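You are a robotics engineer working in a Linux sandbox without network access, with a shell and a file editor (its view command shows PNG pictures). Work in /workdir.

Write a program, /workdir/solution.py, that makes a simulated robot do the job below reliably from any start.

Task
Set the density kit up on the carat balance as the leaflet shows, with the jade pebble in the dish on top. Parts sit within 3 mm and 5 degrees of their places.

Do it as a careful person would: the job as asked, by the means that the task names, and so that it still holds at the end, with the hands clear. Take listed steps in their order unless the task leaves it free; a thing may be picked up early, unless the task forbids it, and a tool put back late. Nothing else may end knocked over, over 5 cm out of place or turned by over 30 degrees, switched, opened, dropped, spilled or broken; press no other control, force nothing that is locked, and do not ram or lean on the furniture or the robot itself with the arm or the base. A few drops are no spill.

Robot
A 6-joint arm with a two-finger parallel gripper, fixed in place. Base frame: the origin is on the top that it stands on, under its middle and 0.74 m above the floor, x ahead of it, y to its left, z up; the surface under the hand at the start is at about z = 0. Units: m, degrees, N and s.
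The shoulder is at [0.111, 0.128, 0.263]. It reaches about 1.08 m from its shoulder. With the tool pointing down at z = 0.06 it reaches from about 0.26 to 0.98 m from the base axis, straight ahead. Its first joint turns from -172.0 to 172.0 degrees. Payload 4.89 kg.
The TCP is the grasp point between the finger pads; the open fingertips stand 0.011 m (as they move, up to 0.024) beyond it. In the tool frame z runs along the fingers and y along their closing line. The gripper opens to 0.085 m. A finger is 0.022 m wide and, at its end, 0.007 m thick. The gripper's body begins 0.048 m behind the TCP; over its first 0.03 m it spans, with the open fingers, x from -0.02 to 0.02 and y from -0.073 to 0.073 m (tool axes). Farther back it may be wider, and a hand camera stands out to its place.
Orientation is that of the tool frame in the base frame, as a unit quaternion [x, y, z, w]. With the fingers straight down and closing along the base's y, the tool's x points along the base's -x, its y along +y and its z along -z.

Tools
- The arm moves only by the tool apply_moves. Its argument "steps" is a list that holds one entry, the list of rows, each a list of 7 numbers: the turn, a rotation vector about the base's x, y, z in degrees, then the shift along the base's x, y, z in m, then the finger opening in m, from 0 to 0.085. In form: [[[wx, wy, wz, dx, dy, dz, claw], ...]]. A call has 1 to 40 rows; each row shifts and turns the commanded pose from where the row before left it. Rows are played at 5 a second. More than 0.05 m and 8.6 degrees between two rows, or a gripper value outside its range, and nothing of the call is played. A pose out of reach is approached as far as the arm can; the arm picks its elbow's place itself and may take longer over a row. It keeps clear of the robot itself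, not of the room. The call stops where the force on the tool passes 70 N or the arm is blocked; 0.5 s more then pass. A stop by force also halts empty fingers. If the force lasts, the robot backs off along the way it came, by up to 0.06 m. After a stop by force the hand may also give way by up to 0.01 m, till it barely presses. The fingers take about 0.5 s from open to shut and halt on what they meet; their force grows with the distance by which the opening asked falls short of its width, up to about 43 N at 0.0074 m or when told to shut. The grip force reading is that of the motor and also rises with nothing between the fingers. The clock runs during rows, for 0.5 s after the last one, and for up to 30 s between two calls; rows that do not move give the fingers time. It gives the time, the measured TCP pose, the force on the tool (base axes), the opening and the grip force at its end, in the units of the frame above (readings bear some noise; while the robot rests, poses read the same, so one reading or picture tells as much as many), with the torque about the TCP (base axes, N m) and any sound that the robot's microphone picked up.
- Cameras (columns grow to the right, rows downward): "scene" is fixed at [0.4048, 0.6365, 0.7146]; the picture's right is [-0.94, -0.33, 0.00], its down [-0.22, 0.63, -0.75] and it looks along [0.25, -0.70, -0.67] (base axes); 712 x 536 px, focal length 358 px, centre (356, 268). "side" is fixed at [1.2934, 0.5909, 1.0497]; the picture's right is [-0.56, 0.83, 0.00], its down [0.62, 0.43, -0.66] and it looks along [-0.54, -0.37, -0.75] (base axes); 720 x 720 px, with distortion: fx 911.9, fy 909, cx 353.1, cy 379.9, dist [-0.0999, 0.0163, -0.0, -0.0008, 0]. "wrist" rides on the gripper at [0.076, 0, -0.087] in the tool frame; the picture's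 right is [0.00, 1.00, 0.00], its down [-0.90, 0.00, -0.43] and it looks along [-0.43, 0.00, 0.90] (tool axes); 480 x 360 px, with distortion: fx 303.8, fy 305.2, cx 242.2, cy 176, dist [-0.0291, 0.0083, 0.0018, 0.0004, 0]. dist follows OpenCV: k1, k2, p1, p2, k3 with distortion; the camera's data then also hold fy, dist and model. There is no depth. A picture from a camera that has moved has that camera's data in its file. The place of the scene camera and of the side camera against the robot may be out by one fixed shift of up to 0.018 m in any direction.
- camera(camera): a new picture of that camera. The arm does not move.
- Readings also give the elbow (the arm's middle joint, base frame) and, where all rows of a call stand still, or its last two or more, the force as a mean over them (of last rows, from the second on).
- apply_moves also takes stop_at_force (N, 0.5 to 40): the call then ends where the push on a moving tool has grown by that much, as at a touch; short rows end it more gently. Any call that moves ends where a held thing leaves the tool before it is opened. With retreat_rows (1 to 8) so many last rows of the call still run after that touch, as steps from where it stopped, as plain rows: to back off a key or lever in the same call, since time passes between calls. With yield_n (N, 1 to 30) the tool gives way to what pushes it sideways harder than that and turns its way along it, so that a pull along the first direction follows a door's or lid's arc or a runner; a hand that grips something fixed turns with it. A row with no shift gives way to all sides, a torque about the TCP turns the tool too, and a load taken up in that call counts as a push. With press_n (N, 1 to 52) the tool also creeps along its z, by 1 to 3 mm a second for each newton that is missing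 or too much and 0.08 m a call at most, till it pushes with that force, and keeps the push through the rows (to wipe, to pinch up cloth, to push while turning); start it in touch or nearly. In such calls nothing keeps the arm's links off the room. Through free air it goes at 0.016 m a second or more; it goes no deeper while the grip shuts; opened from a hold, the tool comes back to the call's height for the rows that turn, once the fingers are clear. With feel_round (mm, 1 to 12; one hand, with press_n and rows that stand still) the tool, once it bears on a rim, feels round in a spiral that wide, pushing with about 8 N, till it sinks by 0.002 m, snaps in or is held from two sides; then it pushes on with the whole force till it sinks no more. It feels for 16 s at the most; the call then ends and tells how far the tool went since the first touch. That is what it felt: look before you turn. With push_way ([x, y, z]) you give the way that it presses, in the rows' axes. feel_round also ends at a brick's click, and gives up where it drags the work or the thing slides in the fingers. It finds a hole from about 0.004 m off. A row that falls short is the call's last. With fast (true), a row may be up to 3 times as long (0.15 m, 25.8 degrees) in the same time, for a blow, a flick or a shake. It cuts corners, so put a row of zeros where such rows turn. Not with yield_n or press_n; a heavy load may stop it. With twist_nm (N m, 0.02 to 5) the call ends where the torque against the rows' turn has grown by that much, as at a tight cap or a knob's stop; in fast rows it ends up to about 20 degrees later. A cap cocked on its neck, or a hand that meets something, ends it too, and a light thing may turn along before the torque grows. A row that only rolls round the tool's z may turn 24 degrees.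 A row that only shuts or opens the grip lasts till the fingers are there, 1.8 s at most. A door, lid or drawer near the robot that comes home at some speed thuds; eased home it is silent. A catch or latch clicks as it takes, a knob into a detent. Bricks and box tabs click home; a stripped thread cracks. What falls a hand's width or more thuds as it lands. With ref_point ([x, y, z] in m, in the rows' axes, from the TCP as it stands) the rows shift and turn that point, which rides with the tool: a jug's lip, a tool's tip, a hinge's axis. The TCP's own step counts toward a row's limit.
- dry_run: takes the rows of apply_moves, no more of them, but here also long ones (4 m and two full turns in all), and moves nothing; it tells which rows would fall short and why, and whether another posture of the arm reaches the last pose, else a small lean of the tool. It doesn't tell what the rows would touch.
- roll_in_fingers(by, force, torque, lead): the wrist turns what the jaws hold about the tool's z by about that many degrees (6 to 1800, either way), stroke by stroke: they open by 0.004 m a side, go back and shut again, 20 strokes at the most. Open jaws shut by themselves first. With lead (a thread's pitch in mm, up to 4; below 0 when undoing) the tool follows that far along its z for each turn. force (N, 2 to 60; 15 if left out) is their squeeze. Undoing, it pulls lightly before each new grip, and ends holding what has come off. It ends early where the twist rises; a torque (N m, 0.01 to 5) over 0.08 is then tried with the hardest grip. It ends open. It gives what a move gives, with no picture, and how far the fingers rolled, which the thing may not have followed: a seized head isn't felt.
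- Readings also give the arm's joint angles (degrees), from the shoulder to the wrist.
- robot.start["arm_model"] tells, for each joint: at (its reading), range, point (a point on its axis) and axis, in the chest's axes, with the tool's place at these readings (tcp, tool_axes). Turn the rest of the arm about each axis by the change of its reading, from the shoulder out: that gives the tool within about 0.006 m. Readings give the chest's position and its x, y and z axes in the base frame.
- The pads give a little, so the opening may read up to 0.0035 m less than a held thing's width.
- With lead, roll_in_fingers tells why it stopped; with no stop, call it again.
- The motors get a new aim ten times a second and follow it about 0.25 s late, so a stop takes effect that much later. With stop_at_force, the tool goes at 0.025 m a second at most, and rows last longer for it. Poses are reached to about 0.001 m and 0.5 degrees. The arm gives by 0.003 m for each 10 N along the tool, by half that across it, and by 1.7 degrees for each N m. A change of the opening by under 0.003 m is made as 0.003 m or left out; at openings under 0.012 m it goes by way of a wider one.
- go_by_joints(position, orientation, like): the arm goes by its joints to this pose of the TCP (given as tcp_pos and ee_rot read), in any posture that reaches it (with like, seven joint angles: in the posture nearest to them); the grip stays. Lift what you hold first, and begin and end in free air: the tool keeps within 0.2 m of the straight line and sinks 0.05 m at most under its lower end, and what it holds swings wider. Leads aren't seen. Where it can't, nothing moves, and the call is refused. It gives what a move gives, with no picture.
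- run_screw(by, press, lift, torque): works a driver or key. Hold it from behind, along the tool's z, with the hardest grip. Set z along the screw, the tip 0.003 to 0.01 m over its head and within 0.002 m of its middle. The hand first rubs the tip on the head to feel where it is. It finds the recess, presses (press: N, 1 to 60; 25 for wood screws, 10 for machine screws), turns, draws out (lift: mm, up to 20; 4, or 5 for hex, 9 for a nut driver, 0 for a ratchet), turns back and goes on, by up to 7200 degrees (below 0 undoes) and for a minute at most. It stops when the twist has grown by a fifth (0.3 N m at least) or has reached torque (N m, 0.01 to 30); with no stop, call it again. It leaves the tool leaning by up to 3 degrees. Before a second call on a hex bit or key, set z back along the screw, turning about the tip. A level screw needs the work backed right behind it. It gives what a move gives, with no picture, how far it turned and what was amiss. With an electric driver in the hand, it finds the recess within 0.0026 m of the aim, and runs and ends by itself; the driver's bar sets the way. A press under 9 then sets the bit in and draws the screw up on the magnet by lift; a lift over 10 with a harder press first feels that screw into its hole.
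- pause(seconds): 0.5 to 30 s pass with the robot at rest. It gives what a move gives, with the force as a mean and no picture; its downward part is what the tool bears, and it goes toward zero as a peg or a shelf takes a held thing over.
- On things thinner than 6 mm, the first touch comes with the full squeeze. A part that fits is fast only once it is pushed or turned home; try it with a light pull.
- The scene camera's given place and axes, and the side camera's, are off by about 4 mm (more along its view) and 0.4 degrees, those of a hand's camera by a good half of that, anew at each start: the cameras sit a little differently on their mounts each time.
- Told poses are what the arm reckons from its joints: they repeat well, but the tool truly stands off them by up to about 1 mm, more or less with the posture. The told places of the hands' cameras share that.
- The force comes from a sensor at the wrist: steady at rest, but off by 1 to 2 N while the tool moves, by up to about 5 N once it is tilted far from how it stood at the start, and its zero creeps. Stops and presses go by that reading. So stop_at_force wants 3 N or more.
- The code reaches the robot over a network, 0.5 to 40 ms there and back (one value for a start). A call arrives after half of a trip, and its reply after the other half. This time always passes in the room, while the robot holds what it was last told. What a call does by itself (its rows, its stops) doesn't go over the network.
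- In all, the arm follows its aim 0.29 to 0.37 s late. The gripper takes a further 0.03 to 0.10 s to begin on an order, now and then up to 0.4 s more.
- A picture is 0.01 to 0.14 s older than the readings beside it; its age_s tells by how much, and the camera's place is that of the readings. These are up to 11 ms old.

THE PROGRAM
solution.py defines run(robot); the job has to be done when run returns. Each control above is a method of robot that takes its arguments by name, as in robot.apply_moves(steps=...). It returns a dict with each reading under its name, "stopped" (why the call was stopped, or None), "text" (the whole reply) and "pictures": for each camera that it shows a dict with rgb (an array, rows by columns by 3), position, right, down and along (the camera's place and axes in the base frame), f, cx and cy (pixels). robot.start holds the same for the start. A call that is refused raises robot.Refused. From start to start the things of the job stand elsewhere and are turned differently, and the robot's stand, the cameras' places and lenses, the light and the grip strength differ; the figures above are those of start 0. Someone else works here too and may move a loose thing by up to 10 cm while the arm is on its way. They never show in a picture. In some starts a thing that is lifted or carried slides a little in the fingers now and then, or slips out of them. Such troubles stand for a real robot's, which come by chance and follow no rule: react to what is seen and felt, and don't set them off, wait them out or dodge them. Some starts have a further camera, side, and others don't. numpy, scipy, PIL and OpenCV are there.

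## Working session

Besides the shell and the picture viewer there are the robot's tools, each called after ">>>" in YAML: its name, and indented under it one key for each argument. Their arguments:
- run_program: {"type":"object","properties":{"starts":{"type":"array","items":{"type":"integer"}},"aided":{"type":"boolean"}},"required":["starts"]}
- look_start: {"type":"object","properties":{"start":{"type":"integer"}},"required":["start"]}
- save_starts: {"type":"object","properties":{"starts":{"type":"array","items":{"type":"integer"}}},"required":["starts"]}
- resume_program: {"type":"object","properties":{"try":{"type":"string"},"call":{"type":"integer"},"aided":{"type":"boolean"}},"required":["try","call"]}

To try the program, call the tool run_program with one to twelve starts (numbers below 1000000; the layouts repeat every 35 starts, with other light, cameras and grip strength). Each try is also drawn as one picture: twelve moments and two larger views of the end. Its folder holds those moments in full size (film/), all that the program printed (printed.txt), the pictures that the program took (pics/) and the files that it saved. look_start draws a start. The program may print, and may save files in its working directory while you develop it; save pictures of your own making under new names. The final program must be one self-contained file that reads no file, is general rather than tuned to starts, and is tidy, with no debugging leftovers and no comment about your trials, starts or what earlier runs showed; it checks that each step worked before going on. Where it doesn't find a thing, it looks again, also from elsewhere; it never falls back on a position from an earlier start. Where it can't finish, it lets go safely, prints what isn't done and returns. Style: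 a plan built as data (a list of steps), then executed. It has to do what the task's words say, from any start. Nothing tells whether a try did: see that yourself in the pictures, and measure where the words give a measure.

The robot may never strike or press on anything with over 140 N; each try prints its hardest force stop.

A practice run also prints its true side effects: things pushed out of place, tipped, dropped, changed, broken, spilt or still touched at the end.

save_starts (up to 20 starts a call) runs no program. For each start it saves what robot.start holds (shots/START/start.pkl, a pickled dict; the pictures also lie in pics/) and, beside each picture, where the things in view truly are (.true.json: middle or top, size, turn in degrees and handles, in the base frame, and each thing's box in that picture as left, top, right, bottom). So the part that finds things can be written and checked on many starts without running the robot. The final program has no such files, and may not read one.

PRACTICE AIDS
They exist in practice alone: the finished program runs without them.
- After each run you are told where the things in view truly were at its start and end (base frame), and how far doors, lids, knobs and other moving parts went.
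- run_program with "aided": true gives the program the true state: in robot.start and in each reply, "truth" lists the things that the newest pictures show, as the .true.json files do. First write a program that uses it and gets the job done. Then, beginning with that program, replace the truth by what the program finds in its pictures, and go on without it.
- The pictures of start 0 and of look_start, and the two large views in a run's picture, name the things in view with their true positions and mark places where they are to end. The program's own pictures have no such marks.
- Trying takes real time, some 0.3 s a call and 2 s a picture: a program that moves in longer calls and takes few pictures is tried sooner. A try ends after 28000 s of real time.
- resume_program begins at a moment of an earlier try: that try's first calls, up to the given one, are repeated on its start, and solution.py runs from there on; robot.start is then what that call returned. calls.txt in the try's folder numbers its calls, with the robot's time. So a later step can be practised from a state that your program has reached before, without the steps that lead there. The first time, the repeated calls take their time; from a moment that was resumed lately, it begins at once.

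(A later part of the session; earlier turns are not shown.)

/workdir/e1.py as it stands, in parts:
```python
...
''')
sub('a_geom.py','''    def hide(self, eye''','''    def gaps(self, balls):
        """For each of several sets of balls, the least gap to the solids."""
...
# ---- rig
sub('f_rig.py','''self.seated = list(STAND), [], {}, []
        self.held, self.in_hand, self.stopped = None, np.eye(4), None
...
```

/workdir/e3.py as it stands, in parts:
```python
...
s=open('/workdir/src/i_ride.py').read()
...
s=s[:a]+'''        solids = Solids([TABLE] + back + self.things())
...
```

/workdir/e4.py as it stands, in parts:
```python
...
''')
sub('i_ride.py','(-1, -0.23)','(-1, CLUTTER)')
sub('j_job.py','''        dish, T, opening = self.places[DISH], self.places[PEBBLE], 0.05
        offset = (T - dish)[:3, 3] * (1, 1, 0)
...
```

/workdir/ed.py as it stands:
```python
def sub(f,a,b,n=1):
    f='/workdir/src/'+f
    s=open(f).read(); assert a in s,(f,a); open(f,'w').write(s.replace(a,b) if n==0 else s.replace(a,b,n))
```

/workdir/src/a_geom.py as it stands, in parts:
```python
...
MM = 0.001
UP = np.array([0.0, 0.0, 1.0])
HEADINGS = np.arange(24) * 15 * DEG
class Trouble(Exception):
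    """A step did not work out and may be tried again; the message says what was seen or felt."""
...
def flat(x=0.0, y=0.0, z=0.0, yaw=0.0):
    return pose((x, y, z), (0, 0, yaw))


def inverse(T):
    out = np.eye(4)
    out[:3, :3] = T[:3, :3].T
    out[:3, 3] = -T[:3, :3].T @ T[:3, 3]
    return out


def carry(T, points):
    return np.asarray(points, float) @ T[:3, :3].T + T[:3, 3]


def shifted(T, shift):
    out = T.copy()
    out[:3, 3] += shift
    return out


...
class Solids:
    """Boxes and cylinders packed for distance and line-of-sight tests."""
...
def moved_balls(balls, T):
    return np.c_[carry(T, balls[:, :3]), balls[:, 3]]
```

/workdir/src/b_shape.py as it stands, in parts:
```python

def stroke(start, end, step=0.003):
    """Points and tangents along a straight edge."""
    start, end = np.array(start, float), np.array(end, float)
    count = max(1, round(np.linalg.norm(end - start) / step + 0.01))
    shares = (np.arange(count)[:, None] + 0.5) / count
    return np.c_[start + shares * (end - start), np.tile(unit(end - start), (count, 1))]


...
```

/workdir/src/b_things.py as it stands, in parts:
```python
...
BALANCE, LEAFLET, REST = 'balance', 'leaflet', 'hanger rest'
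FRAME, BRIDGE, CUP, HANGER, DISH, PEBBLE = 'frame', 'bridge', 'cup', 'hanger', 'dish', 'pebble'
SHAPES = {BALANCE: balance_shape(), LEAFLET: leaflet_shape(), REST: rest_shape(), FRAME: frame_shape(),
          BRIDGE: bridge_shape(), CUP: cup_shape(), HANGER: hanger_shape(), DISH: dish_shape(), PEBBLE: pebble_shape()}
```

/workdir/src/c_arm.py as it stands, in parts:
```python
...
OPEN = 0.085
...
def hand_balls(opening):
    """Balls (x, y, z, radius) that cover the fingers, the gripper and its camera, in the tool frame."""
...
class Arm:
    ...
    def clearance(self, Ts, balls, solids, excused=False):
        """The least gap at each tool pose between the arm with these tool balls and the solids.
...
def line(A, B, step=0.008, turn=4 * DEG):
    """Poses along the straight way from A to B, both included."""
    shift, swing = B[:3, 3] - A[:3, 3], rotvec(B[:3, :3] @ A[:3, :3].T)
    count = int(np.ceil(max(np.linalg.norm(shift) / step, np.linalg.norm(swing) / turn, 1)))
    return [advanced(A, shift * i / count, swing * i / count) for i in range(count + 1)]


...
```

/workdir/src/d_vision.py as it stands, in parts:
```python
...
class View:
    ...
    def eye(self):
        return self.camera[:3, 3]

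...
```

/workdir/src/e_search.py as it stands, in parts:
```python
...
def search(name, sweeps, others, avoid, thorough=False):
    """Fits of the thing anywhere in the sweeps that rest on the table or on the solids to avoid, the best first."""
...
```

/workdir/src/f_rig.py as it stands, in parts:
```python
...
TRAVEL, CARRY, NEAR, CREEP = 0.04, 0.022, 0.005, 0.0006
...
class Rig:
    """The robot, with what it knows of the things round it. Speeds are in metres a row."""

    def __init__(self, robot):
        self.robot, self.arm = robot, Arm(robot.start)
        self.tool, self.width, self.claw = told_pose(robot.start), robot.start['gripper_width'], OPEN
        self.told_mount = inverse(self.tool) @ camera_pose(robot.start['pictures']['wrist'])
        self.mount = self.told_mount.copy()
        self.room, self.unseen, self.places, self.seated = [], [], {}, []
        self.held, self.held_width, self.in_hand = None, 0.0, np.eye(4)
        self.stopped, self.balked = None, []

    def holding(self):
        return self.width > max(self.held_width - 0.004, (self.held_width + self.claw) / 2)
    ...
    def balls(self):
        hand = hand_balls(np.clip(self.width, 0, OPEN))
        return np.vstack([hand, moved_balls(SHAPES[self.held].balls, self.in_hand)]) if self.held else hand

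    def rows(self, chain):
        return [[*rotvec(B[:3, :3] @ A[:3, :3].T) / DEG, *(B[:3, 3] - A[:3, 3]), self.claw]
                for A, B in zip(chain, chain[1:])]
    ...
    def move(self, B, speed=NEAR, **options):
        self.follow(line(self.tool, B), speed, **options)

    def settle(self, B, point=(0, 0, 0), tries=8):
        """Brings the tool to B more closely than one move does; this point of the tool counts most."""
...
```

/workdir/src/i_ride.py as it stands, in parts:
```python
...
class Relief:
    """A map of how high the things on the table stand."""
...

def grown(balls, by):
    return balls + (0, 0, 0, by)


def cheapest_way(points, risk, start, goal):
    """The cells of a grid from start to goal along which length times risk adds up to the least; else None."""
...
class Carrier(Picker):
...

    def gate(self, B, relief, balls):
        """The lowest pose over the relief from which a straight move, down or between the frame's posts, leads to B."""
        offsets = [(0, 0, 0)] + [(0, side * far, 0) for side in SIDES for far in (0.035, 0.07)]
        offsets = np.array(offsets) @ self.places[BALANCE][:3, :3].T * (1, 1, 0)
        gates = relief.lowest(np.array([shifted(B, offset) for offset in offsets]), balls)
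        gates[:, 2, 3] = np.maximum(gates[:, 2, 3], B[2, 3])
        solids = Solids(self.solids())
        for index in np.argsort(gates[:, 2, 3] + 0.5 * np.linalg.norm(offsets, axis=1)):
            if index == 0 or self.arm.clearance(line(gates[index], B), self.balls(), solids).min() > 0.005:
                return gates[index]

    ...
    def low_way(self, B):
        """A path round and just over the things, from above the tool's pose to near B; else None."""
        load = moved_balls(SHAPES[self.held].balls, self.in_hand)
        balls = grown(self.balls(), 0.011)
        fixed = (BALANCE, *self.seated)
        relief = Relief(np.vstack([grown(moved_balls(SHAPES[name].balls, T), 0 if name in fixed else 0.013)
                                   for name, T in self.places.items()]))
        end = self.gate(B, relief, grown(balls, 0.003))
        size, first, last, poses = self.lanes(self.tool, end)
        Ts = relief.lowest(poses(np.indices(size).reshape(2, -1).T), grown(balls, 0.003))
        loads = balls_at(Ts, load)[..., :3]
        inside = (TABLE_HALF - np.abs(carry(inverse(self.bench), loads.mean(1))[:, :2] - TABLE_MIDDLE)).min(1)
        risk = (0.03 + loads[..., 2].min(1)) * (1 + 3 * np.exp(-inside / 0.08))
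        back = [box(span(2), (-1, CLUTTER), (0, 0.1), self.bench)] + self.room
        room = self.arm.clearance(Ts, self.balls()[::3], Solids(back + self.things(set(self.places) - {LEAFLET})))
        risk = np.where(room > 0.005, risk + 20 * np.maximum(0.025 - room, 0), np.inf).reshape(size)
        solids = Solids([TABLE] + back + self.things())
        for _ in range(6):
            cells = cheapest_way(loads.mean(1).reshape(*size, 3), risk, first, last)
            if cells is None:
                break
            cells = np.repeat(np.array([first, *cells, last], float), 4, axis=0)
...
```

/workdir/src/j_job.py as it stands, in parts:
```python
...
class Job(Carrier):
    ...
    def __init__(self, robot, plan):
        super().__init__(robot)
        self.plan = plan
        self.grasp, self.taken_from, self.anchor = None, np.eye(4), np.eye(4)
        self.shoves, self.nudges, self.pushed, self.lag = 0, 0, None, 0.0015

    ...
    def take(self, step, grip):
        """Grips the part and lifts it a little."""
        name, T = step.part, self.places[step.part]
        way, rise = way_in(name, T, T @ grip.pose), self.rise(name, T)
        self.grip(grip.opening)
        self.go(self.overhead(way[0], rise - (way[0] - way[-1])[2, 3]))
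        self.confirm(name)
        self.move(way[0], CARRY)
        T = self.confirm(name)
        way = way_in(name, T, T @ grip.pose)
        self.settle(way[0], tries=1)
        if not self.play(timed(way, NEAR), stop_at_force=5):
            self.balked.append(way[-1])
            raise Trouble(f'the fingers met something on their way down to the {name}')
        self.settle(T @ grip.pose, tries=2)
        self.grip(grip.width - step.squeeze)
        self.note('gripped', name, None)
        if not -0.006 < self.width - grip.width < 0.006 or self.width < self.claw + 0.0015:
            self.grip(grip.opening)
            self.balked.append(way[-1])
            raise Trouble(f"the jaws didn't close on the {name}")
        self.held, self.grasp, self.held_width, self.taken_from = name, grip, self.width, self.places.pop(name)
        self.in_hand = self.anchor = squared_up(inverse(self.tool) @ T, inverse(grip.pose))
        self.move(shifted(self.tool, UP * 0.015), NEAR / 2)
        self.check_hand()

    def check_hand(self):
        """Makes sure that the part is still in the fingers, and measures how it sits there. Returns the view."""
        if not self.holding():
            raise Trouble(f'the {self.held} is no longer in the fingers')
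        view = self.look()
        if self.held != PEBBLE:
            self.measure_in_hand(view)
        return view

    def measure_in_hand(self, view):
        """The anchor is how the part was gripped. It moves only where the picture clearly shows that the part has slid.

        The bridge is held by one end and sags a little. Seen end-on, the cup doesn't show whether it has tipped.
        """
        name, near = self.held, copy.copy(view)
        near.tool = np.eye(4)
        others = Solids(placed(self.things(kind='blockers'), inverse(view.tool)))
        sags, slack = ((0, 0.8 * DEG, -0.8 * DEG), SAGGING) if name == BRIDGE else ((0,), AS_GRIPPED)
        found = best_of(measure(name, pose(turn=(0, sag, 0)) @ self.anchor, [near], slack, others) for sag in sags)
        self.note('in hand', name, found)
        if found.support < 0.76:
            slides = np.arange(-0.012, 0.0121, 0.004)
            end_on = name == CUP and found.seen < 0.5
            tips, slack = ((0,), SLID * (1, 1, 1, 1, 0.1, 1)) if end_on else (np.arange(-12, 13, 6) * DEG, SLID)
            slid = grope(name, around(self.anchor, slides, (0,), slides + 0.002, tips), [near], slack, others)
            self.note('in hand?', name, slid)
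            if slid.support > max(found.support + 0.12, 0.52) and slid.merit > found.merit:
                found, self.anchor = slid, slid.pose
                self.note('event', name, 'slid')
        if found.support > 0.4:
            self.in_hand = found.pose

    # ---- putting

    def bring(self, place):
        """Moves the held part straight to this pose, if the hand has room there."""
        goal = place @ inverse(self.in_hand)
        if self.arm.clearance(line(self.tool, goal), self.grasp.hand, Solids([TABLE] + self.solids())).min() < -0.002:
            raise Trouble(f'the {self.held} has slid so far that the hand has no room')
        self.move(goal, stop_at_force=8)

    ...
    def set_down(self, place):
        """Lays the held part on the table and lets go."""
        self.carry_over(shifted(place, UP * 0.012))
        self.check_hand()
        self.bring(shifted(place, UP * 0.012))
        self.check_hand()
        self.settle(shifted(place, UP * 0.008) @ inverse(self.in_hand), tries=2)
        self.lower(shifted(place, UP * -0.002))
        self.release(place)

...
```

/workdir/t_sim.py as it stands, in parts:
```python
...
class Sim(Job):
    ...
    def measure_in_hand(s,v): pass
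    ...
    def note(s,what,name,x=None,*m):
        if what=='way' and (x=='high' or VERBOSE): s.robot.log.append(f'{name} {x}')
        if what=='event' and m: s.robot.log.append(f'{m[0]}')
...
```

```bash
cd /workdir && cat src/c_arm.py; cat dev.py ed.py; cat runs/041_start301/notes.txt | head -80
```

```text
# ---------------------------------------------------------------- the arm and the hand

OPEN = 0.085
PLATE, COLUMN = box((-0.13, 0.151), (-0.217, 0.135), (0.068, 0.098)), rod(-0.079, -0.172, (0.1, 1.5), 0.03)
STAND = [PLATE, COLUMN, rod(0, 0, (0, 0.07), 0.115), rod(0.06, 0, (0.1, 0.34), 0.07)]
OPEN_HAND = np.array([(0.083, 0, -0.102, 0.03), (-0.04, 0, -0.105, 0.025), (0, 0, -0.15, 0.042)]
                     + [(0, s * 0.055, z, 0.024) for s in SIDES for z in (-0.01, -0.05, -0.09)])


def fingertip(opening):
    """How far the fingertips stand beyond the TCP at this opening."""
    return np.sqrt(0.057 ** 2 - (opening / 2 - 0.005) ** 2) - 0.0322


@functools.lru_cache(maxsize=64)
def hand_balls(opening):
    """Balls (x, y, z, radius) that cover the fingers, the gripper and its camera, in the tool frame."""
    half, tip = opening / 2, fingertip(opening)
    knuckle = np.array([half + 0.007, tip - 0.043])
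    elbow = np.array([half + 0.024, tip - 0.05])
    crank = np.array([np.interp(opening, [0, 0.02, 0.058, OPEN], [0.054, 0.058, 0.065, 0.067]),
                      np.interp(opening, [0, 0.02, 0.058, OPEN], [-0.066, -0.072, -0.083, -0.092])])
    side = [(x, half + 0.0035, tip - back, 0.0035) for x in (-0.008, 0, 0.008) for back in (0.003, 0.009)]
    side += [(x, half + 0.007, tip - back, 0.007) for x in (-0.005, 0.005) for back in (0.014, 0.024, 0.034)]
    for share in np.linspace(0, 1, 6):
        side += [(x, *(knuckle + share * ((0.0127, -0.083) - knuckle)), 0.008) for x in (-0.012, 0, 0.012)]
    for share in np.linspace(0, 1, 5):
        side += [(x, *(elbow + share * (crank - elbow)), 0.008) for x in (-0.008, 0.008)]
    side += [(0, 0.01, -0.069, 0.021), (0, 0.023, -0.087, 0.022), (0.012, 0.01, -0.095, 0.022),
             (-0.012, 0.01, -0.095, 0.022)]
    side += [(-0.048, 0.009, z, 0.012) for z in (-0.093, -0.105, -0.118)]
    middle = [(0, 0, z, 0.041) for z in np.arange(-0.125, -0.25, -0.024)]
    middle += [(0.083, 0, -0.102, 0.027), (0.05, 0, -0.125, 0.014), (-0.042, 0, -0.185, 0.01)]
    return np.array(side + [(x, -y, z, r) for x, y, z, r in side] + middle)


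def balls_at(Ts, balls):
    """The tool's balls at each of a stack of tool poses."""
    centres = np.einsum('nij,bj->nbi', Ts[:, :3, :3], balls[:, :3]) + Ts[:, None, :3, 3]
    return np.dstack([centres, np.tile(balls[:, 3], (len(Ts), 1))])


def least_gap(these, those):
    """For each pose, the least gap between its two sets of balls."""
    distance = np.linalg.norm(these[:, :, None, :3] - those[:, None, :, :3], axis=3)
    return (distance - these[:, :, None, 3] - those[:, None, :, 3]).min((1, 2))


class Arm:
    """Closed-form kinematics of the six-joint arm, elbow up, with sizes from the robot's own model."""

    def __init__(self, start):
        model = start['arm_model']
        point = np.array(model['point']) + start['chest position']
        axis = np.array(model['axis'])
        self.hub, self.body, self.stand = point[0], Solids([PLATE, COLUMN]), Solids(STAND)
        self.limits = np.array(model['range'])[[0, 1, 3, 4, 5, 6]] * DEG
        self.limits += np.array([4, 4, 0, 6, 0, 6])[:, None] * DEG * (1, -1)
        self.limits[2] = 12 * DEG, self.limits[2, 1] - 4 * DEG
        self.limits[4] = 25 * DEG, 142 * DEG
        self.offset = (point[5] - self.hub) @ axis[1]
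        self.upper = np.linalg.norm(np.cross(point[3] - point[1], axis[1]))
        self.fore = np.linalg.norm(np.cross(point[4] - point[3], axis[1]))
        self.neck = (point[5] - point[6]) @ axis[5]
        self.tool = (np.array(model['tcp']) + start['chest position'] - point[5]) @ axis[6]

    def wrist(self, T):
        return T[..., :3, 3] - self.tool * T[..., :3, 2]

    def solve(self, Ts):
        """For a stack of tool poses: joint angles, whether each is in range, and balls along links and shoulder.

        In range also means that the arm keeps clear of itself and of its stand.
        """
        x, z = Ts[:, :3, 0], Ts[:, :3, 2]
        wrist = self.wrist(Ts) - self.hub
        radius = np.hypot(wrist[:, 0], wrist[:, 1])
        swing = wrap(np.arctan2(wrist[:, 1], wrist[:, 0]) - np.arcsin(np.clip(self.offset / radius, -1, 1)))
        ahead = np.c_[np.cos(swing), np.sin(swing), 0 * swing]
        left = np.cross(UP, ahead)
        back = unit(np.cross(left, z))
        neck = wrist + self.neck * back
        out, up = (neck * ahead).sum(1), neck[:, 2]
        cosine = (out ** 2 + up ** 2 - self.upper ** 2 - self.fore ** 2) / (2 * self.upper * self.fore)
        bend = np.arccos(np.clip(cosine, -1, 1))
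        lean = np.arctan2(out, up) - np.arctan2(self.fore * np.sin(bend), self.upper + self.fore * np.cos(bend))
        pitch = np.arctan2(back[:, 2], -(back * ahead).sum(1))
        roll = np.arctan2((np.cross(back, x) * z).sum(1), (back * x).sum(1))
        joints = np.c_[swing, lean, bend, lean + bend - pitch, np.arccos(np.clip((left * z).sum(1), -1, 1)), roll]
        fine = ((joints > self.limits[:, 0]) & (joints < self.limits[:, 1])).all(1) & (radius > self.offset + 0.03)
        elbow = self.upper * (np.sin(lean)[:, None] * ahead + np.cos(lean)[:, None] * UP)
        hinge = neck - self.offset * left
        links = [(elbow + s * (hinge - elbow), 0.05) for s in np.linspace(0, 1, 9)]
        links += [(hinge + s * left, 0.048) for s in (-0.02, 0.04, 0.09, 0.13)]
        links += [(neck + s * back, 0.046) for s in (0.02, -0.035, -0.07)] + [(wrist - 0.02 * z, 0.046)]
        links += [(s * elbow + self.offset * left, 0.065) for s in (0.4, 0.6, 0.8, 1.0)]
        balls = np.stack([np.c_[p + self.hub, np.full(len(Ts), r)] for p, r in links], 1)
        shoulder = np.stack([np.c_[s * elbow + self.offset * left + self.hub, np.full(len(Ts), 0.075)]
                             for s in (0, 0.15, 0.3, 0.45, 0.6)], 1)
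        fine &= least_gap(balls_at(Ts, OPEN_HAND), balls[:, :10]) > 0.03
        fine &= least_gap(balls[:, 13:17], shoulder) > 0.015
        fine &= (self.body.gaps(balls[:, 1:17]) > 0.005) & (self.body.gaps(balls[:, [0, 17, 18, 19, 20]]) > 0.024)
        return joints, fine, balls, shoulder

    def roll(self, T):
        """The angle of the last joint at this tool pose."""
        return self.solve(T[None])[0][0, 5]

    def clearance(self, Ts, balls, solids, excused=False):
        """The least gap at each tool pose between the arm with these tool balls and the solids.

        It is -1 where the pose is out of range, unless that is excused there.
        """
        Ts = np.asarray(Ts)
        _, fine, links, shoulder = self.solve(Ts)
        gaps = np.full(len(Ts), -1.0)
        for part in np.array_split(np.flatnonzero(fine | excused), 1 + len(Ts) // 40):
            if not len(part):
                continue
            tool = balls_at(Ts[part], balls)
            gaps[part] = np.min([solids.gaps(tool), solids.gaps(links[part]) - 0.005, self.stand.gaps(tool),
                                 least_gap(tool, shoulder[part]) - 0.012, least_gap(tool, links[part, 5:9])], 0)
        return gaps

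    def _polar(self, T):
        """A tool pose as the wrist's radius, bearing and height, the tool's heading, and its lean."""
        wrist = self.wrist(T) - self.hub
        joints = self.solve(T[None])[0][0]
        axis = np.cross(-UP, T[:3, 2])
        lean = unit(axis) * np.arccos(np.clip(-T[2, 2], -1, 1))
        heading = yaw_of(pose(turn=-lean) @ T @ TOOL_DOWN)
        heading = joints[0] - joints[5] + wrap(heading - joints[0] + joints[5])
        bearing = joints[0] + wrap(np.arctan2(wrist[1], wrist[0]) - joints[0])
        return np.r_[np.hypot(*wrist[:2]), bearing, wrist[2], heading, flat(yaw=-heading)[:3, :3] @ lean]

    def turned(self, A, B, shares):
        """The tool's orientations so far along the way from A to B, the way round that the wrist allows."""
        a, b = self._polar(A), self._polar(B)
        return np.array([self._from_polar(a + share * (b - a)) for share in shares])[:, :3, :3]

    def _from_polar(self, state):
        radius, bearing, height, heading = state[:4]
        T = flat(yaw=heading) @ pose(turn=state[4:]) @ TOOL_DOWN
        T[:3, 3] = self.hub + (radius * np.cos(bearing), radius * np.sin(bearing), height) + self.tool * T[:3, 2]
        return T

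    def drawn_in(self, T, radius, rise):
        """The tool pose higher up and, on the same bearing, no farther out than this radius."""
        state = self._polar(T)
        state[0], state[2] = min(state[0], radius), state[2] + rise
        return self._from_polar(state)

    def route(self, A, B, height, inner=0.0, upright=False):
        """Poses from A up to the wrist height given, round the base, if asked with the tool upright, and down to B."""
        a, b = self._polar(A), self._polar(B)
        corners = [a]
        for end in (a, b):
            corner = end.copy()
            corner[2] = max(end[2], height - self.hub[2])
            longest = np.sqrt(max((self.upper + self.fore - 0.02) ** 2 - (corner[2] + 0.03) ** 2, 0.01)) + self.neck
            if corner[2] > end[2]:
                corner[0] = min(max(end[0], inner), longest)
            corners.append(corner)
        if upright:
            corners[2:2] = [np.r_[corner[:4], 0, 0, 0] for corner in corners[1:]]
        corners.append(b)
        path = [A]
        for one, two in zip(corners, corners[1:]):
            change = np.abs(two - one)
            count = int(np.ceil(max((change[0] + change[2] + change[1] * max(one[0], two[0])) / 0.02,
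                                    (change[3] + change[4:].sum()) / (6 * DEG))))
            path += [self._from_polar(one + (two - one) * (i + 1) / count) for i in range(count)]
        return path


def line(A, B, step=0.008, turn=4 * DEG):
    """Poses along the straight way from A to B, both included."""
    shift, swing = B[:3, 3] - A[:3, 3], rotvec(B[:3, :3] @ A[:3, :3].T)
    count = int(np.ceil(max(np.linalg.norm(shift) / step, np.linalg.norm(swing) / turn, 1)))
    return [advanced(A, shift * i / count, swing * i / count) for i in range(count + 1)]


def timed(path, speed):
    """The path resampled to one pose a row, easing in and out; speed is in metres a row."""
    steps = [max(np.linalg.norm(B[:3, 3] - A[:3, 3]) / speed,
                 np.linalg.norm(rotvec(B[:3, :3] @ A[:3, :3].T)) / (8 * DEG), 1e-6) for A, B in zip(path, path[1:])]
    along = np.r_[0, np.cumsum(steps)]
    count = int(np.ceil(along[-1])) + 3
    pace = np.minimum(np.minimum(np.arange(count) + 1, count - np.arange(count)), 3.0)
    index = np.interp(along[-1] * np.cumsum(pace) / pace.sum(), along, np.arange(len(path)))
    whole = np.minimum(index.astype(int), len(path) - 2)
    return [between(path[i], path[i + 1], at - i) for i, at in zip(whole, index)]
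import pickle,sys,json,glob,os,time
for f in sorted(glob.glob('/workdir/src/[a-w]_*.py')): exec(compile(open(f).read(),f,'exec'))
from sheet import sheet
np.set_printoptions(suppress=True,linewidth=170)
def overlay(view,shape,T,others=None,z=3,pad=15,size=None):
    pts,pix,loc,n=project_edges(shape,T,view,unhidden(shape,T,view,others))
    im=cv2.resize(view.rgb[...,::-1],None,fx=z,fy=z,interpolation=cv2.INTER_CUBIC)
    if not len(pix): return im
    for u in pix: cv2.circle(im,(int(round(((u[0]+.5)*z-.5)*8)),int(round(((u[1]+.5)*z-.5)*8))),8,(0,255,255),-1,cv2.LINE_AA,3)
    c=(pix.min(0)+pix.max(0))/2*z; h=((pix.max(0)-pix.min(0)).max()/2+pad)*z
    h=int(h); im=cv2.copyMakeBorder(im,h+9,h+9,h+9,h+9,0); c=c.astype(int)+h+9
    return im[c[1]-h:c[1]+h,c[0]-h:c[0]+h]
def shot_truth(s):
    T={}
    for f in glob.glob(f'/workdir/shots/{s}/pics/*.true.json'):
        for t in json.load(open(f))['things']: T[t['name']]=t
    return T
def bal_true(t): return flat(*t['centre'][:2],0,(t['yaw']-180)*DEG)@flat(0,-.032)

def revive(d,mount=None):
    v=View.__new__(View); v.__dict__.update(d)
    v.light=cv2.GaussianBlur((v.rgb.astype(np.float32)/255)**2.2,(0,0),0.7)
    if mount is not None: v.mount=mount
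    return v
def load_survey(s):
    f=sorted(glob.glob(f'/workdir/runs/*_start{s}/survey.pkl'))[-1]
    d=pickle.load(open(f,'rb')); m=d['views'][0]['mount'].copy()
    d['views']=[revive(v,m) for v in d['views']]; d['scene']=revive(d['scene']); d['mount']=m
    arm=Arm(d['start'])
    for v in d['views']: v.cover(np.c_[arm.solve(v.tool[None])[3][0], np.full(5, 0.075)])
    return d
def bgr(v): return np.ascontiguousarray(v.rgb[...,::-1])
def load_log(run):
    d=pickle.load(open(glob.glob(f'/workdir/runs/{run}*/log.pkl')[0],'rb')); V=[]
    for e in d['log']:
        if e[0]=='view':
            v=revive(e[1],e[2]); v.places,v.held,v.in_hand,v.width=e[3:]; V.append(v)
    return V,d
def full(v,items,z=2):
    im=cv2.resize(bgr(v),None,fx=z,fy=z,interpolation=cv2.INTER_CUBIC)
    for k,(n,T) in enumerate(items):
        oth=Solids([x for m,P in items if m!=n for x in placed(SHAPES[m].blockers,P)])
        pix=project_edges(SHAPES[n],T,v,unhidden(SHAPES[n],T,v,oth))[1]
        for u in pix: cv2.circle(im,(int(round(((u[0]+.5)*z-.5)*8)),int(round(((u[1]+.5)*z-.5)*8))),8,[(0,255,255),(0,0,255),(0,255,0),(255,0,255)][k%4],-1,cv2.LINE_AA,3)
    return im
def scene_of(v,names=None):
    it=[(v.held,v.tool@v.in_hand)] if v.held else []
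    return it+[(n,T) for n,T in v.places.items() if names is None or n in names]
def sub(f,a,b,n=1):
    f='/workdir/src/'+f
    s=open(f).read(); assert a in s,(f,a); open(f,'w').write(s.replace(a,b) if n==0 else s.replace(a,b,n))
[8|18] seek leaflet s0.88 n2.2 c1.0 [ 629.2 -182.2    0.2] y-9.1 t0.1
[8|18] seek hanger rest s0.91 n2.5 c0.9 [330.8 -43.8  -0.8] y-0.0 t0.1
[8|18] seek bridge s0.72 n2.5 c0.9 [820.7 141.9  -0.1] y137.5 t0.1
[8|18] seek hanger s0.85 n3.3 c0.8 [344.8 169.7  -0.2] y68.7 t0.1
[8|18] seek frame s0.83 n3.7 c1.0 [825.3  32.8  -0.2] y156.5 t0.1
[8|18] seek pebble s1.00 n1.5 c1.0 [232.2 121.7  -0.4] y-142.1 t0.0
[8|18] seek dish s0.74 n1.9 c1.0 [ 314.7 -187.6   -0.7] y4.5 t0.1
[8|18] seek cup s0.81 n4.8 c1.0 [908.2 -63.4   0.3] y0.4 t0.1
[12|26] calibrate balance s0.81 n6.1 c1.0 d[-0.2 -0.2  0.1] r[ 0. -0.  0.] mount [-1.8 -1.4 -1.7] [-0.28 -0.08  0.22]
[14|30] locate frame s0.82 n1.4 c1.0 d[ 0.  -0.1  0.1] r[ 0.   0.  -0.1]
[14|30] chosen frame at [-54.  -0. 123.] w0.0078 o0.034 lean 0 cost 0.0 
[15|33] hover frame s0.86 n0.7 c1.0 d[ 0.1 -0.2  0. ] r[0. 0. 0.]
[16|35] hover frame s0.87 n0.8 c1.0 d[-0.1 -0.2  0. ] r[0.  0.  0.2]
[16|38] gripped frame w0.0079 claw0.0000 f31.6 F[-0.7, 0.3, 1.0]
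[17|40] in hand frame s0.91 n0.5 c1.0 d[ 0.1 -0.  -0. ] r[-0.  -0.1  0. ]
[17|40] way frame low [16, 16, 16, 49, 73, 84, 90, 97, 99]
[18|42] in hand frame s0.86 n0.5 c1.0 d[ 0.1 -0.1 -0. ] r[ 0.  -0.1  0. ]
[18|42] target balance s0.81 n0.6 c1.0 d[ 0.1 -0.1  0. ] r[ 0.   0.  -0.1]
[19|44] in hand frame s0.85 n0.5 c1.0 d[ 0.1 -0.1 -0. ] r[ 0.  -0.1  0. ]
[20|46] in hand frame s0.87 n0.5 c1.0 d[ 0.1 -0.2  0. ] r[ 0.1 -0.1  0. ]
[20|46] target balance s0.75 n0.6 c1.0 d[ 0.1 -0.3  0. ] r[0.  0.  0.1]
[20|48] aligned frame d[ 0.3  0.1 15.7] r[-0.1 -0.  -0.1] F[-0.58, 0.25, -1.63] None
[20|49] lowered frame d[ 0.1  0.5 -0.2] r[-0.2  0.  -0.1] F[-0.17, -0.33, -0.11] None
[21|50] in hand frame s0.92 n0.5 c1.0 d[ 0.2 -0.1  0. ] r[ 0.  -0.1 -0. ]
[24|60] seated frame s0.84 n2.0 c1.0 [550.4 -14.   66.2] y180.0 t0.2 [0.5 0.4 0.1]
[26|64] locate bridge s0.71 n1.3 c0.9 d[ 0.2 -0.1 -0. ] r[-0.   0.  -0.2]
[26|64] chosen bridge at [ -0. -35.  35.] w0.0576 o0.084 lean 0 cost 0.0 
[27|67] hover bridge s0.75 n0.6 c0.9 d[-0.2  0.1 -0. ] r[ 0.  -0.   0.3]
[28|69] hover bridge s0.74 n0.6 c0.9 d[ 0.1  0.3 -0. ] r[ 0.  -0.   0.2]
[28|74] gripped bridge w0.058 claw0.0496 f26.0 F[-0.1, 0.4, 0.3]
[29|76] in hand bridge s0.73 n0.4 c0.9 d[-0.3 -0.   0.2] r[0.  0.7 0. ]
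[29|76] in hand? bridge s0.73 n0.4 c0.9 d[-0.3 -0.1  0.2] r[0.2 0.7 0.1]
[29|76] way bridge low [16, 16, 16, 16, 33, 119, 199, 199, 197, 93]
[30|78] in hand bridge s0.19 n0.4 c0.6 d[1.  0.2 0.1] r[ 0.  -0.3 -0. ]
[30|78] in hand? bridge s0.30 n0.5 c0.8 d[23.4 -0.1 19.3] r[ 0.6 13.3  1.1]
[30|78] target balance s0.76 n0.2 c1.0 d[-0.2 -0.1 -0. ] r[-0. -0.  0.]
[31|80] in hand bridge s0.21 n0.4 c0.8 d[-0.4 -0.1  0.5] r[-0.   0.9 -0. ]
[31|80] in hand? bridge s0.29 n0.5 c0.6 d[ 0.6  0.9 11.7] r[-0.  14.6  1.2]
[31|81] trouble bridge 
[32|84] in hand bridge s0.20 n0.4 c0.5 d[-0.4 -0.6  0.1] r[-0.   0.7 -0. ]
[32|84] in hand? bridge s0.25 n0.4 c0.6 d[-19.2  -1.5   8.1] r[  0.3 -10.2  -0.1]
[32|84] way bridge low [251, 201, 199, 157, 78, 16, 19]
[33|86] in hand bridge s0.16 n0.4 c0.5 d[-0.1  0.1  0.4] r[ 0.   1.1 -0. ]
[33|86] in hand? bridge s0.31 n0.5 c0.8 d[25.4  1.3 22.2] r[ 0.9 14.2  2. ]
[33|87] trouble bridge 
[34|90] in hand bridge s0.30 n0.4 c0.5 d[-0.6  1.7  0.1] r[ 0.1 -0.5 -0. ]
[34|90] in hand? bridge s0.34 n0.4 c0.6 d[-8.5  0.4  6.2] r[ 0.6  0.1 -1.2]
[34|90] way bridge low [135, 92, 27, 19]
[35|92] in hand bridge s0.16 n0.4 c0.5 d[-1.4  0.2 -0.4] r[ 0.  -1.3 -0. ]
[35|92] in hand? bridge s0.22 n0.5 c0.8 d[26.   1.5 18.2] r[ 1.2 14.1 -0.4]
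[35|93] trouble bridge 
[36|96] in hand bridge s0.21 n0.4 c0.5 d[ 0.6 -0.6  0.4] r[-0.  1.  0.]
[36|96] in hand? bridge s0.28 n0.6 c0.6 d[-4.7  0.1 16.8] r[ 0.5  6.5 -0.6]
[36|96] way bridge low [135, 95, 31, 17, 19]
[36|97] trouble bridge 
[36|98] event bridge slipped [0.816 0.07  0.031]
[39|106] seated frame s0.18 n2.0 c1.0 [550.2 -14.7  67.9] y179.3 t0.7 [0.8 2.1 0.7]
[39|106] event frame not seated
[43|114] locate frame s0.18 n2.8 c1.0 d[-1.8 -1.   3.3] r[-0.2 -0.9 -0.1]
[47|122] seek frame s0.76 n2.3 c1.0 [384.   72.5  13.2] y-84.8 t92.8
[51|130] locate frame s0.75 n2.7 c1.0 d[-0.4 -0.   0.3] r[-0.3 -0.2 -0.1]
[55|138] seek bridge s0.70 n2.8 c0.9 [811.8  83.4   0.9] y160.2 t0.1
[57|142] locate bridge s0.70 n1.4 c0.9 d[ 0.3 -0.1 -0.5] r[-0.  -0.   0.1]
[57|142] event frame at [54. 21. 77.] w0.0078 o0.020 lean 15 cost 2.6 regrasp 93
[58|146] hover frame s0.80 n0.6 c1.0 d[-0.4 -0.8  0. ] r[ 0.3 -0.1 -0.1]
[59|148] hover frame s0.66 n0.4 c1.0 d[-1.  -0.3  0.2] r[-0.1  0.1 -0. ]
[59|153] gripped frame w0.0079 claw0.0000 f31.8 F[1.1, -0.7, 0.6]
[60|155] in hand frame s0.70 n0.1 c1.0 d[-0.2  0.9 -0. ] r[-0.1  0.1 -0.1]
[60|155] in hand? frame s0.57 n0.2 c1.0 d[  7.    0.4 -12. ] r[ -0.1 -14.3   0. ]
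[60|155] way frame low [120, 120, 121, 121, 88, 90, 85, 73, 86, 86, 77, 73, 71, 55]
[61|158] in hand frame s0.63 n0.1 c1.0 d[-0.4  0.1  0. ] r[ 0. -0. -0.]
[61|158] in hand? frame s0.79 n0.1 c1.0 d[-2.2  0.2  8.3] r[-0.5  4.5 -0.3]
[61|158] event frame slid
[62|160] in hand frame s0.72 n0.1 c1.0 d[-0.1 -0.   0. ] r[ 0. -0.  0.]
[62|160] in hand? frame s0.66 n0.2 c1.0 d[-3.5  0.  12.5] r[0.6 0.1 0.1]
[66|176] locate frame s0.70 n2.7 c1.0 d[-0.7  0.7  0.1] r[ 0.1 -0.2 -0.2]
[66|176] chosen frame at [54. 20. 59.] w0.0078 o0.034 lean 45 cost 4.7 
[67|179] hover frame s0.83 n0.6 c1.0 d[-0.3 -0.2  0.1] r[-0.4  0.1  0. ]
[68|181] hover frame s0.77 n0.6 c1.0 d[-0.3 -0.7 -0.2] r[ 0.1  0.2 -0.1]
[68|186] gripped frame w0.0079 claw0.0000 f31.4 F[-0.2, -1.0, 1.2]
```

```bash
cd /workdir && cp -r src old/src_i && cat > t_doubt.py <<'EOF'
import glob,re,collections
rows=[]
for f in sorted(glob.glob('runs/0[2-4]*/notes.txt')):
    if int(f[5:8])<28: continue
    L=open(f).read().splitlines(); k=0
    for i,l in enumerate(L):
        if ' gripped ' in l: k=0
        m=re.search(r'in hand (\w+) s([\d.]+) n([\d.]+)',l)
        if m:
            k+=1; s=float(m[2])
            if i+2<len(L) and L[i+2].endswith('slid') and 'in hand?' in L[i+1]: s=float(re.search(r' s([\d.]+)',L[i+1])[1])
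            rows.append((s,f[5:-10],m[1],k,float(m[3]),l.split()[0]))
print(len(rows))
for r in sorted(rows):
    if r[0]<.52: print(r)
EOF
python t_doubt.py | head -70; cat src/d_vision.py | sed -n 150,252p
```

```text
2908
(0.06, '034_start242', 'cup', 3, 0.7, '[112|300]')
(0.07, '034_start242', 'cup', 4, 0.7, '[113|302]')
(0.16, '034_start242', 'cup', 2, 0.7, '[111|298]')
(0.16, '041_start301', 'bridge', 5, 0.4, '[33|86]')
(0.16, '041_start301', 'bridge', 7, 0.4, '[35|92]')
(0.16, '041_start330', 'cup', 3, 0.9, '[60|192]')
(0.19, '041_start301', 'bridge', 2, 0.4, '[30|78]')
(0.2, '041_start301', 'bridge', 4, 0.4, '[32|84]')
(0.2, '041_start330', 'cup', 2, 0.9, '[59|190]')
(0.21, '041_start301', 'bridge', 3, 0.4, '[31|80]')
(0.21, '041_start301', 'bridge', 8, 0.4, '[36|96]')
(0.29, '034_start237', 'frame', 2, 0.5, '[18|48]')
(0.3, '041_start301', 'bridge', 6, 0.4, '[34|90]')
(0.44, '040_start297', 'cup', 1, 0.9, '[71|217]')
(0.44, '040_start299', 'hanger', 3, 0.2, '[105|330]')
(0.45, '040_start297', 'cup', 2, 0.9, '[72|220]')
(0.45, '040_start297', 'cup', 3, 0.9, '[73|222]')
(0.46, '040_start297', 'cup', 1, 1.0, '[107|357]')
(0.46, '040_start297', 'cup', 2, 1.0, '[117|395]')
(0.46, '040_start297', 'cup', 2, 1.0, '[90|288]')
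(0.47, '034_start238', 'hanger', 19, 0.2, '[130|397]')
(0.47, '040_start297', 'cup', 1, 1.0, '[53|148]')
(0.47, '040_start297', 'cup', 1, 1.0, '[89|285]')
(0.47, '040_start297', 'cup', 2, 1.0, '[108|360]')
(0.48, '040_start297', 'cup', 3, 1.0, '[109|362]')
(0.48, '040_start297', 'cup', 3, 1.0, '[91|290]')
(0.49, '040_start297', 'cup', 1, 1.0, '[116|392]')
(0.49, '040_start299', 'hanger', 2, 0.2, '[104|328]')
(0.49, '041_start305', 'cup', 2, 0.2, '[68|225]')
(0.51, '040_start297', 'cup', 3, 1.0, '[118|397]')
        width = 0.8 + 0.2 * reach
    best = np.argmax(worth * np.exp(-0.5 * ((steps - expected) / width) ** 2), 1)
    bend = np.minimum(before[rows, best] - 2 * middle[rows, best] + after[rows, best], -1e-9)
    nudge = np.clip(0.5 * (before[rows, best] - after[rows, best]) / bend, -0.5, 0.5)
    return steps[best] + 0.5 * nudge, strength[rows, best]


@dataclass
class Fit:
    pose: np.ndarray
    support: float
    seen: float
    tinted: float = 1.0

    @property
    def merit(self):
        """The share of the edges that the pictures bear out, held down where little is seen or the colour is wrong."""
        return (self.support * self.seen + 0.15) / (self.seen + 0.6) * min(1.0, self.tinted + 0.4)


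def fit(shape, T, views, slack=RESTING, reaches=(6, 4, 3, 2, 1.5, 1.5), others=None, mount=None):
    """Moves the model from pose T onto the edges of the views.

    slack is how far each of the six freedoms (base axes) is expected to be off.
    With mount, that hand-camera mount is corrected in place along the way.
    """
    slack = np.r_[slack, [0.003] * 3 + [0.5 * DEG] * 3] if mount is not None else np.asarray(slack, float)
    moved = np.zeros(len(slack))
    for stage, reach in enumerate(reaches):
        if stage % 3 == 0:
            shown = [unhidden(shape, T, view, others) for view in views]
        rows, offsets, strengths = [np.zeros((0, len(slack)))], [np.zeros(0)], [np.zeros(0)]
        for view, index in zip(views, shown):
            points, pixels, local, normals = project_edges(shape, T, view, index)
            if not len(points):
                continue
            offset, strength = nearest_edges(view, pixels, normals, reach)
            pull = normals * view.focal / local[:, 2:]
            pull = np.c_[pull, -(pull * local[:, :2]).sum(1) / local[:, 2]]
            push = pull @ view.camera[:3, :3].T
            row = [push, np.cross(points - T[:3, 3], push)]
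            if mount is not None:
                row += [-pull, -np.cross(local, pull)]
            rows.append(np.hstack(row))
            offsets.append(offset)
            strengths.append(strength)
        J, offset, strength = np.vstack(rows), np.concatenate(offsets), np.concatenate(strengths)
        step = np.zeros(len(slack))
        for _ in range(4):
            weight = strength / (1 + ((offset - J @ step) / (0.4 * reach)) ** 2) ** 2
            H = (J.T * weight) @ J + np.diag(slack ** -2.0)
            step = np.linalg.solve(H, J.T @ (weight * offset) - moved / slack ** 2)
        moved += step
        T = advanced(T, step[:3], step[3:6])
        if mount is not None:
            mount[:] = mount @ pose(step[6:9], step[9:])
    support = (strength * np.exp(-0.5 * (offset - J @ step) ** 2 / 0.8 ** 2)).sum() / max(len(offset), 1)
    return Fit(T, support, len(offset) / len(shape.edges), tinted(shape, T, views, others))


def tinted(shape, T, views, others):
    """The share of the model's skin that has its colour in the views."""
    if shape.colour is None:
        return 1.0
    points, values = carry(T, shape.skin), [0.3]
    for view in views:
        pixels, local = view.project(points)
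        shown = view.shows(pixels, local) & ~(others is not None and others.hide(view.eye, points, shrink=0))
        if shown.any():
            values += list(sample(view.tint(shape.colour), pixels[None, shown])[0])
    return np.mean(values)


def fit_blob(shape, T, views, slack=RESTING, others=None):
    """Places a small rounded thing by the patches of its colour; its x axis comes to lie along its length."""
    middle = carry(T, shape.skin[0])
    normal, right = np.diag((0.001 / np.maximum(slack[:3], 0.001)) ** 2), np.zeros(3)
    spreads, matches = [], []
    for view in views:
        pixel, local = view.project(middle[None])
        hidden = others is not None and others.hide(view.eye, middle[None])[0]
        if hidden or not view.shows(pixel, local, border=12)[0]:
            continue
        radius = shape.solids[0][1][0] * view.focal[0] / local[0, 2]
        mask = cv2.morphologyEx((view.tint(shape.colour) > 0.1).astype(np.uint8), cv2.MORPH_CLOSE, np.ones((3, 3)))
        outlines = [c for c in cv2.findContours(mask, cv2.RETR_EXTERNAL, cv2.CHAIN_APPROX_NONE)[0]
                    if 0.25 < cv2.contourArea(c) / (PI * radius ** 2) < 2
                    and np.linalg.norm(c.mean((0, 1)) - pixel) < 2 * radius]
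        matches.append(bool(outlines))
        if outlines:
            hull = cv2.convexHull(np.vstack(outlines))[:, 0]
            moments = cv2.moments((view.onto(hull, middle[2])[:, :2] - middle[:2]).astype(np.float32) / MM)
            spot = middle + np.array([moments['m10'], moments['m01'], 0]) / moments['m00'] * MM
            ray = unit(spot - view.eye)
            across = np.eye(3) - np.outer(ray, ray)
            normal, right = normal + across, right + across @ (spot - middle)
            spread = np.array([[moments['mu20'], moments['mu11']], [moments['mu11'], moments['mu02']]]) / moments['m00']
            spreads.append(spread * MM ** 2 - np.outer(ray[:2], ray[:2]) * (shape.skin[0, 2] / ray[2]) ** 2 / 4)
    if not spreads:
        return Fit(T, 0.0, len(matches))
    length = np.linalg.eigh(np.mean(spreads, 0))[1][:, 1]
    place = middle + np.linalg.solve(normal, right) - shape.skin[0]
    return Fit(flat(*place, np.arctan2(length[1], length[0])), np.mean(matches), len(matches) / 2)
```

```bash
cd /workdir && python - <<'EOF'
from ed import sub
# --- B: doubt
sub('f_rig.py','''        self.held, self.held_width, self.in_hand = None, 0.0, np.eye(4)
''','''        self.held, self.held_width, self.in_hand, self.doubt = None, 0.0, np.eye(4), 0.0
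''')
sub('f_rig.py','''    """The robot, with what it knows of the things round it. Speeds are in metres a row."""
''','''    """The robot, with what it knows of the things round it. Speeds are in metres a row.

    in_hand is the held part's pose in the tool frame, and doubt how far it may be off that.
    """
''')
sub('f_rig.py','''        hand = hand_balls(np.clip(self.width, 0, OPEN))
        return np.vstack([hand, moved_balls(SHAPES[self.held].balls, self.in_hand)]) if self.held else hand
''','''        hand = hand_balls(np.clip(self.width, 0, OPEN))
        if not self.held:
            return hand
        return np.vstack([hand, grown(moved_balls(SHAPES[self.held].balls, self.in_hand), self.doubt)])
''')
sub('i_ride.py','''def grown(balls, by):
    return balls + (0, 0, 0, by)


''','')
sub('a_geom.py','''def stroke(start''','''def grown(balls, by):
    return balls + (0, 0, 0, by)


def stroke(start''')
sub('j_job.py','''        self.grasp, self.taken_from, self.anchor = None, np.eye(4), np.eye(4)
''','''        self.grasp, self.taken_from, self.anchor, self.support = None, np.eye(4), np.eye(4), 0.0
''')
sub('j_job.py','''        self.move(shifted(self.tool, UP * 0.015), NEAR / 2)
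        self.check_hand()
''','''        self.doubt = self.support = 0.0
        self.move(shifted(self.tool, UP * 0.015), NEAR / 2)
        self.check_hand()
        self.come_clear()
''')
sub('j_job.py','''        if self.held != PEBBLE:
            self.measure_in_hand(view)''','''        if self.held != PEBBLE and not self.doubt:
            self.measure_in_hand(view)''')
sub('j_job.py','''        if found.support > 0.4:
            self.in_hand = found.pose
''','''        if found.support > 0.4:
            self.in_hand, self.support = found.pose, found.support
        elif found.support < self.support - 0.2:
            self.doubt = 0.03
            raise Trouble(f'the {name} has shifted far in the fingers')
''')
sub('j_job.py','''        self.bring(shifted(place, UP * 0.012))
        self.check_hand()
        self.settle(shifted(place, UP * 0.008) @ inverse(self.in_hand), tries=2)
''','''        self.bring(shifted(place, UP * (0.012 + self.doubt)))
        self.check_hand()
        self.settle(shifted(place, UP * (0.008 + self.doubt)) @ inverse(self.in_hand), tries=2)
''')
# --- A: raised relief
sub('i_ride.py','''    def gate(self, B, relief, balls):''','''    def relief(self):
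        """The things, with room round the loose ones, and over the seated ones for the load to slide down a little."""
        balls = {name: moved_balls(SHAPES[name].balls, T) for name, T in self.places.items()}
        seated = [balls.pop(name) + (0, 0, 0.018, 0) for name in self.seated]
        return Relief(np.vstack([balls.pop(BALANCE), *seated, *(grown(loose, 0.013) for loose in balls.values())]))

    def come_clear(self):
        """Draws the held part out sideways if something is in the way of lifting it."""
        balls, solids = self.balls(), Solids(self.solids())
        rise = UP * self.rise(self.held, self.tool @ self.in_hand)

        def gap(shift):
            out = shifted(self.tool, shift)
            return self.arm.clearance(line(self.tool, out)[1:] + line(out, shifted(out, rise)), balls, solids, True).min()

        straight = gap(0 * UP)
        self.note('lift gap', self.held, round(straight, 4))
        if straight < 0:
            shifts = [carry(flat(yaw=heading), (far, 0, 0)) for heading in HEADINGS for far in (0.025, 0.05, 0.08)]
            shift = max(shifts, key=lambda shift: min(gap(shift), 0.01) - 0.05 * np.linalg.norm(shift))
            if gap(shift) > straight + MM:
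                self.note('event', self.held, f'drawn clear {shift.round(3)} {straight:.4f} {gap(shift):.4f}')
                self.move(shifted(self.tool, shift), stop_at_force=6)

    def gate(self, B, relief, balls):''')
sub('i_ride.py','''        balls = grown(self.balls(), 0.011)
        fixed = (BALANCE, *self.seated)
        relief = Relief(np.vstack([grown(moved_balls(SHAPES[name].balls, T), 0 if name in fixed else 0.013)
                                   for name, T in self.places.items()]))
''','''        balls, relief = grown(self.balls(), 0.011), self.relief()
''')
sub('i_ride.py','''        risk = (0.03 + loads[..., 2].min(1)) * (1 + 3 * np.exp(-inside / 0.08))
''','''        fall = loads[..., 2].min(1)
        risk = (0.03 + fall + 12 * fall ** 2) * (1 + 3 * np.exp(-inside / 0.08))
''')
EOF
export OMP_NUM_THREADS=1; time V=1 python t_sim.py 0 1 > s1.txt; cut -c1-75 s1.txt; grep -o "bridge low [^]]*]" s1.txt | head -40; grep -c high s1.txt
```

```text
0Traceback (most recent call last):
  File "<stdin>", line 24, in <module>
  File "/workdir/ed.py", line 3, in sub
    s=open(f).read(); assert a in s,(f,a); open(f,'w').write(s.replace(a,b) if n==0 else s.replace(a,b,n))
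                             ^^^^^^
AssertionError: ('/workdir/src/a_geom.py', 'def stroke(start')
multiprocessing.pool.RemoteTraceback: 
"""
Traceback (most recent call last):
  File "/workdir/t_sim.py", line 84, in one
    try: j.survey(); os.environ.get('S') or j.carry_out(); res='ok'
                                            ~~~~~~~~~~~^^
  File "/workdir/src/j_job.py", line 342, in carry_out
    self.move_part(step)
    ~~~~~~~~~~~~~~^^^^^^
  File "/workdir/src/j_job.py", line 312, in move_part
    self.seat(step, move.target)
    ~~~~~~~~~^^^^^^^^^^^^^^^^^^^
  File "/workdir/src/j_job.py", line 128, in seat
    self.carry_over(shifted(target, UP * (step.entry + 0.02)))
    ~~~~~~~~~~~~~~~^^^^^^^^^^^^^^^^^^^^^^^^^^^^^^^^^^^^^^^^^^^
  File "/workdir/t_sim.py", line 71, in carry_over
    def carry_over(s,p): s.robot.doing='carry '+s.held; Job.carry_over(s,p); s.robot.doing='put '+s.held
                                                        ~~~~~~~~~~~~~~^^^^^
  File "/workdir/src/i_ride.py", line 120, in carry_over
    path = self.low_way(B) if all_known else None
           ~~~~~~~~~~~~^^^
  File "/workdir/t_sim.py", line 73, in low_way
    t=time.process_time(); p=Job.low_way(s,B); s.robot.t=max(getattr(s.robot,'t',0),time.process_time()-t); return p
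                             ~~~~~~~~~~~^^^^^
  File "/workdir/src/i_ride.py", line 87, in low_way
    balls = grown(self.balls(), 0.011)
            ^^^^^
NameError: name 'grown' is not defined. Did you mean: 'grope'?
"""

The above exception was the direct cause of the following exception:

Traceback (most recent call last):
  File "/workdir/t_sim.py", line 92, in <module>
    for o in P.imap(one,[(k,float(sys.argv[1]),int(sys.argv[2])) for k in ks]): print(o,flush=True)
             ~~~~~~^^^^^^^^^^^^^^^^^^^^^^^^^^^^^^^^^^^^^^^^^^^^^^^^^^^^^^^^^^^
NameError: name 'grown' is not defined

real	0m1.533s
user	0m2.304s
sys	0m0.157s
```

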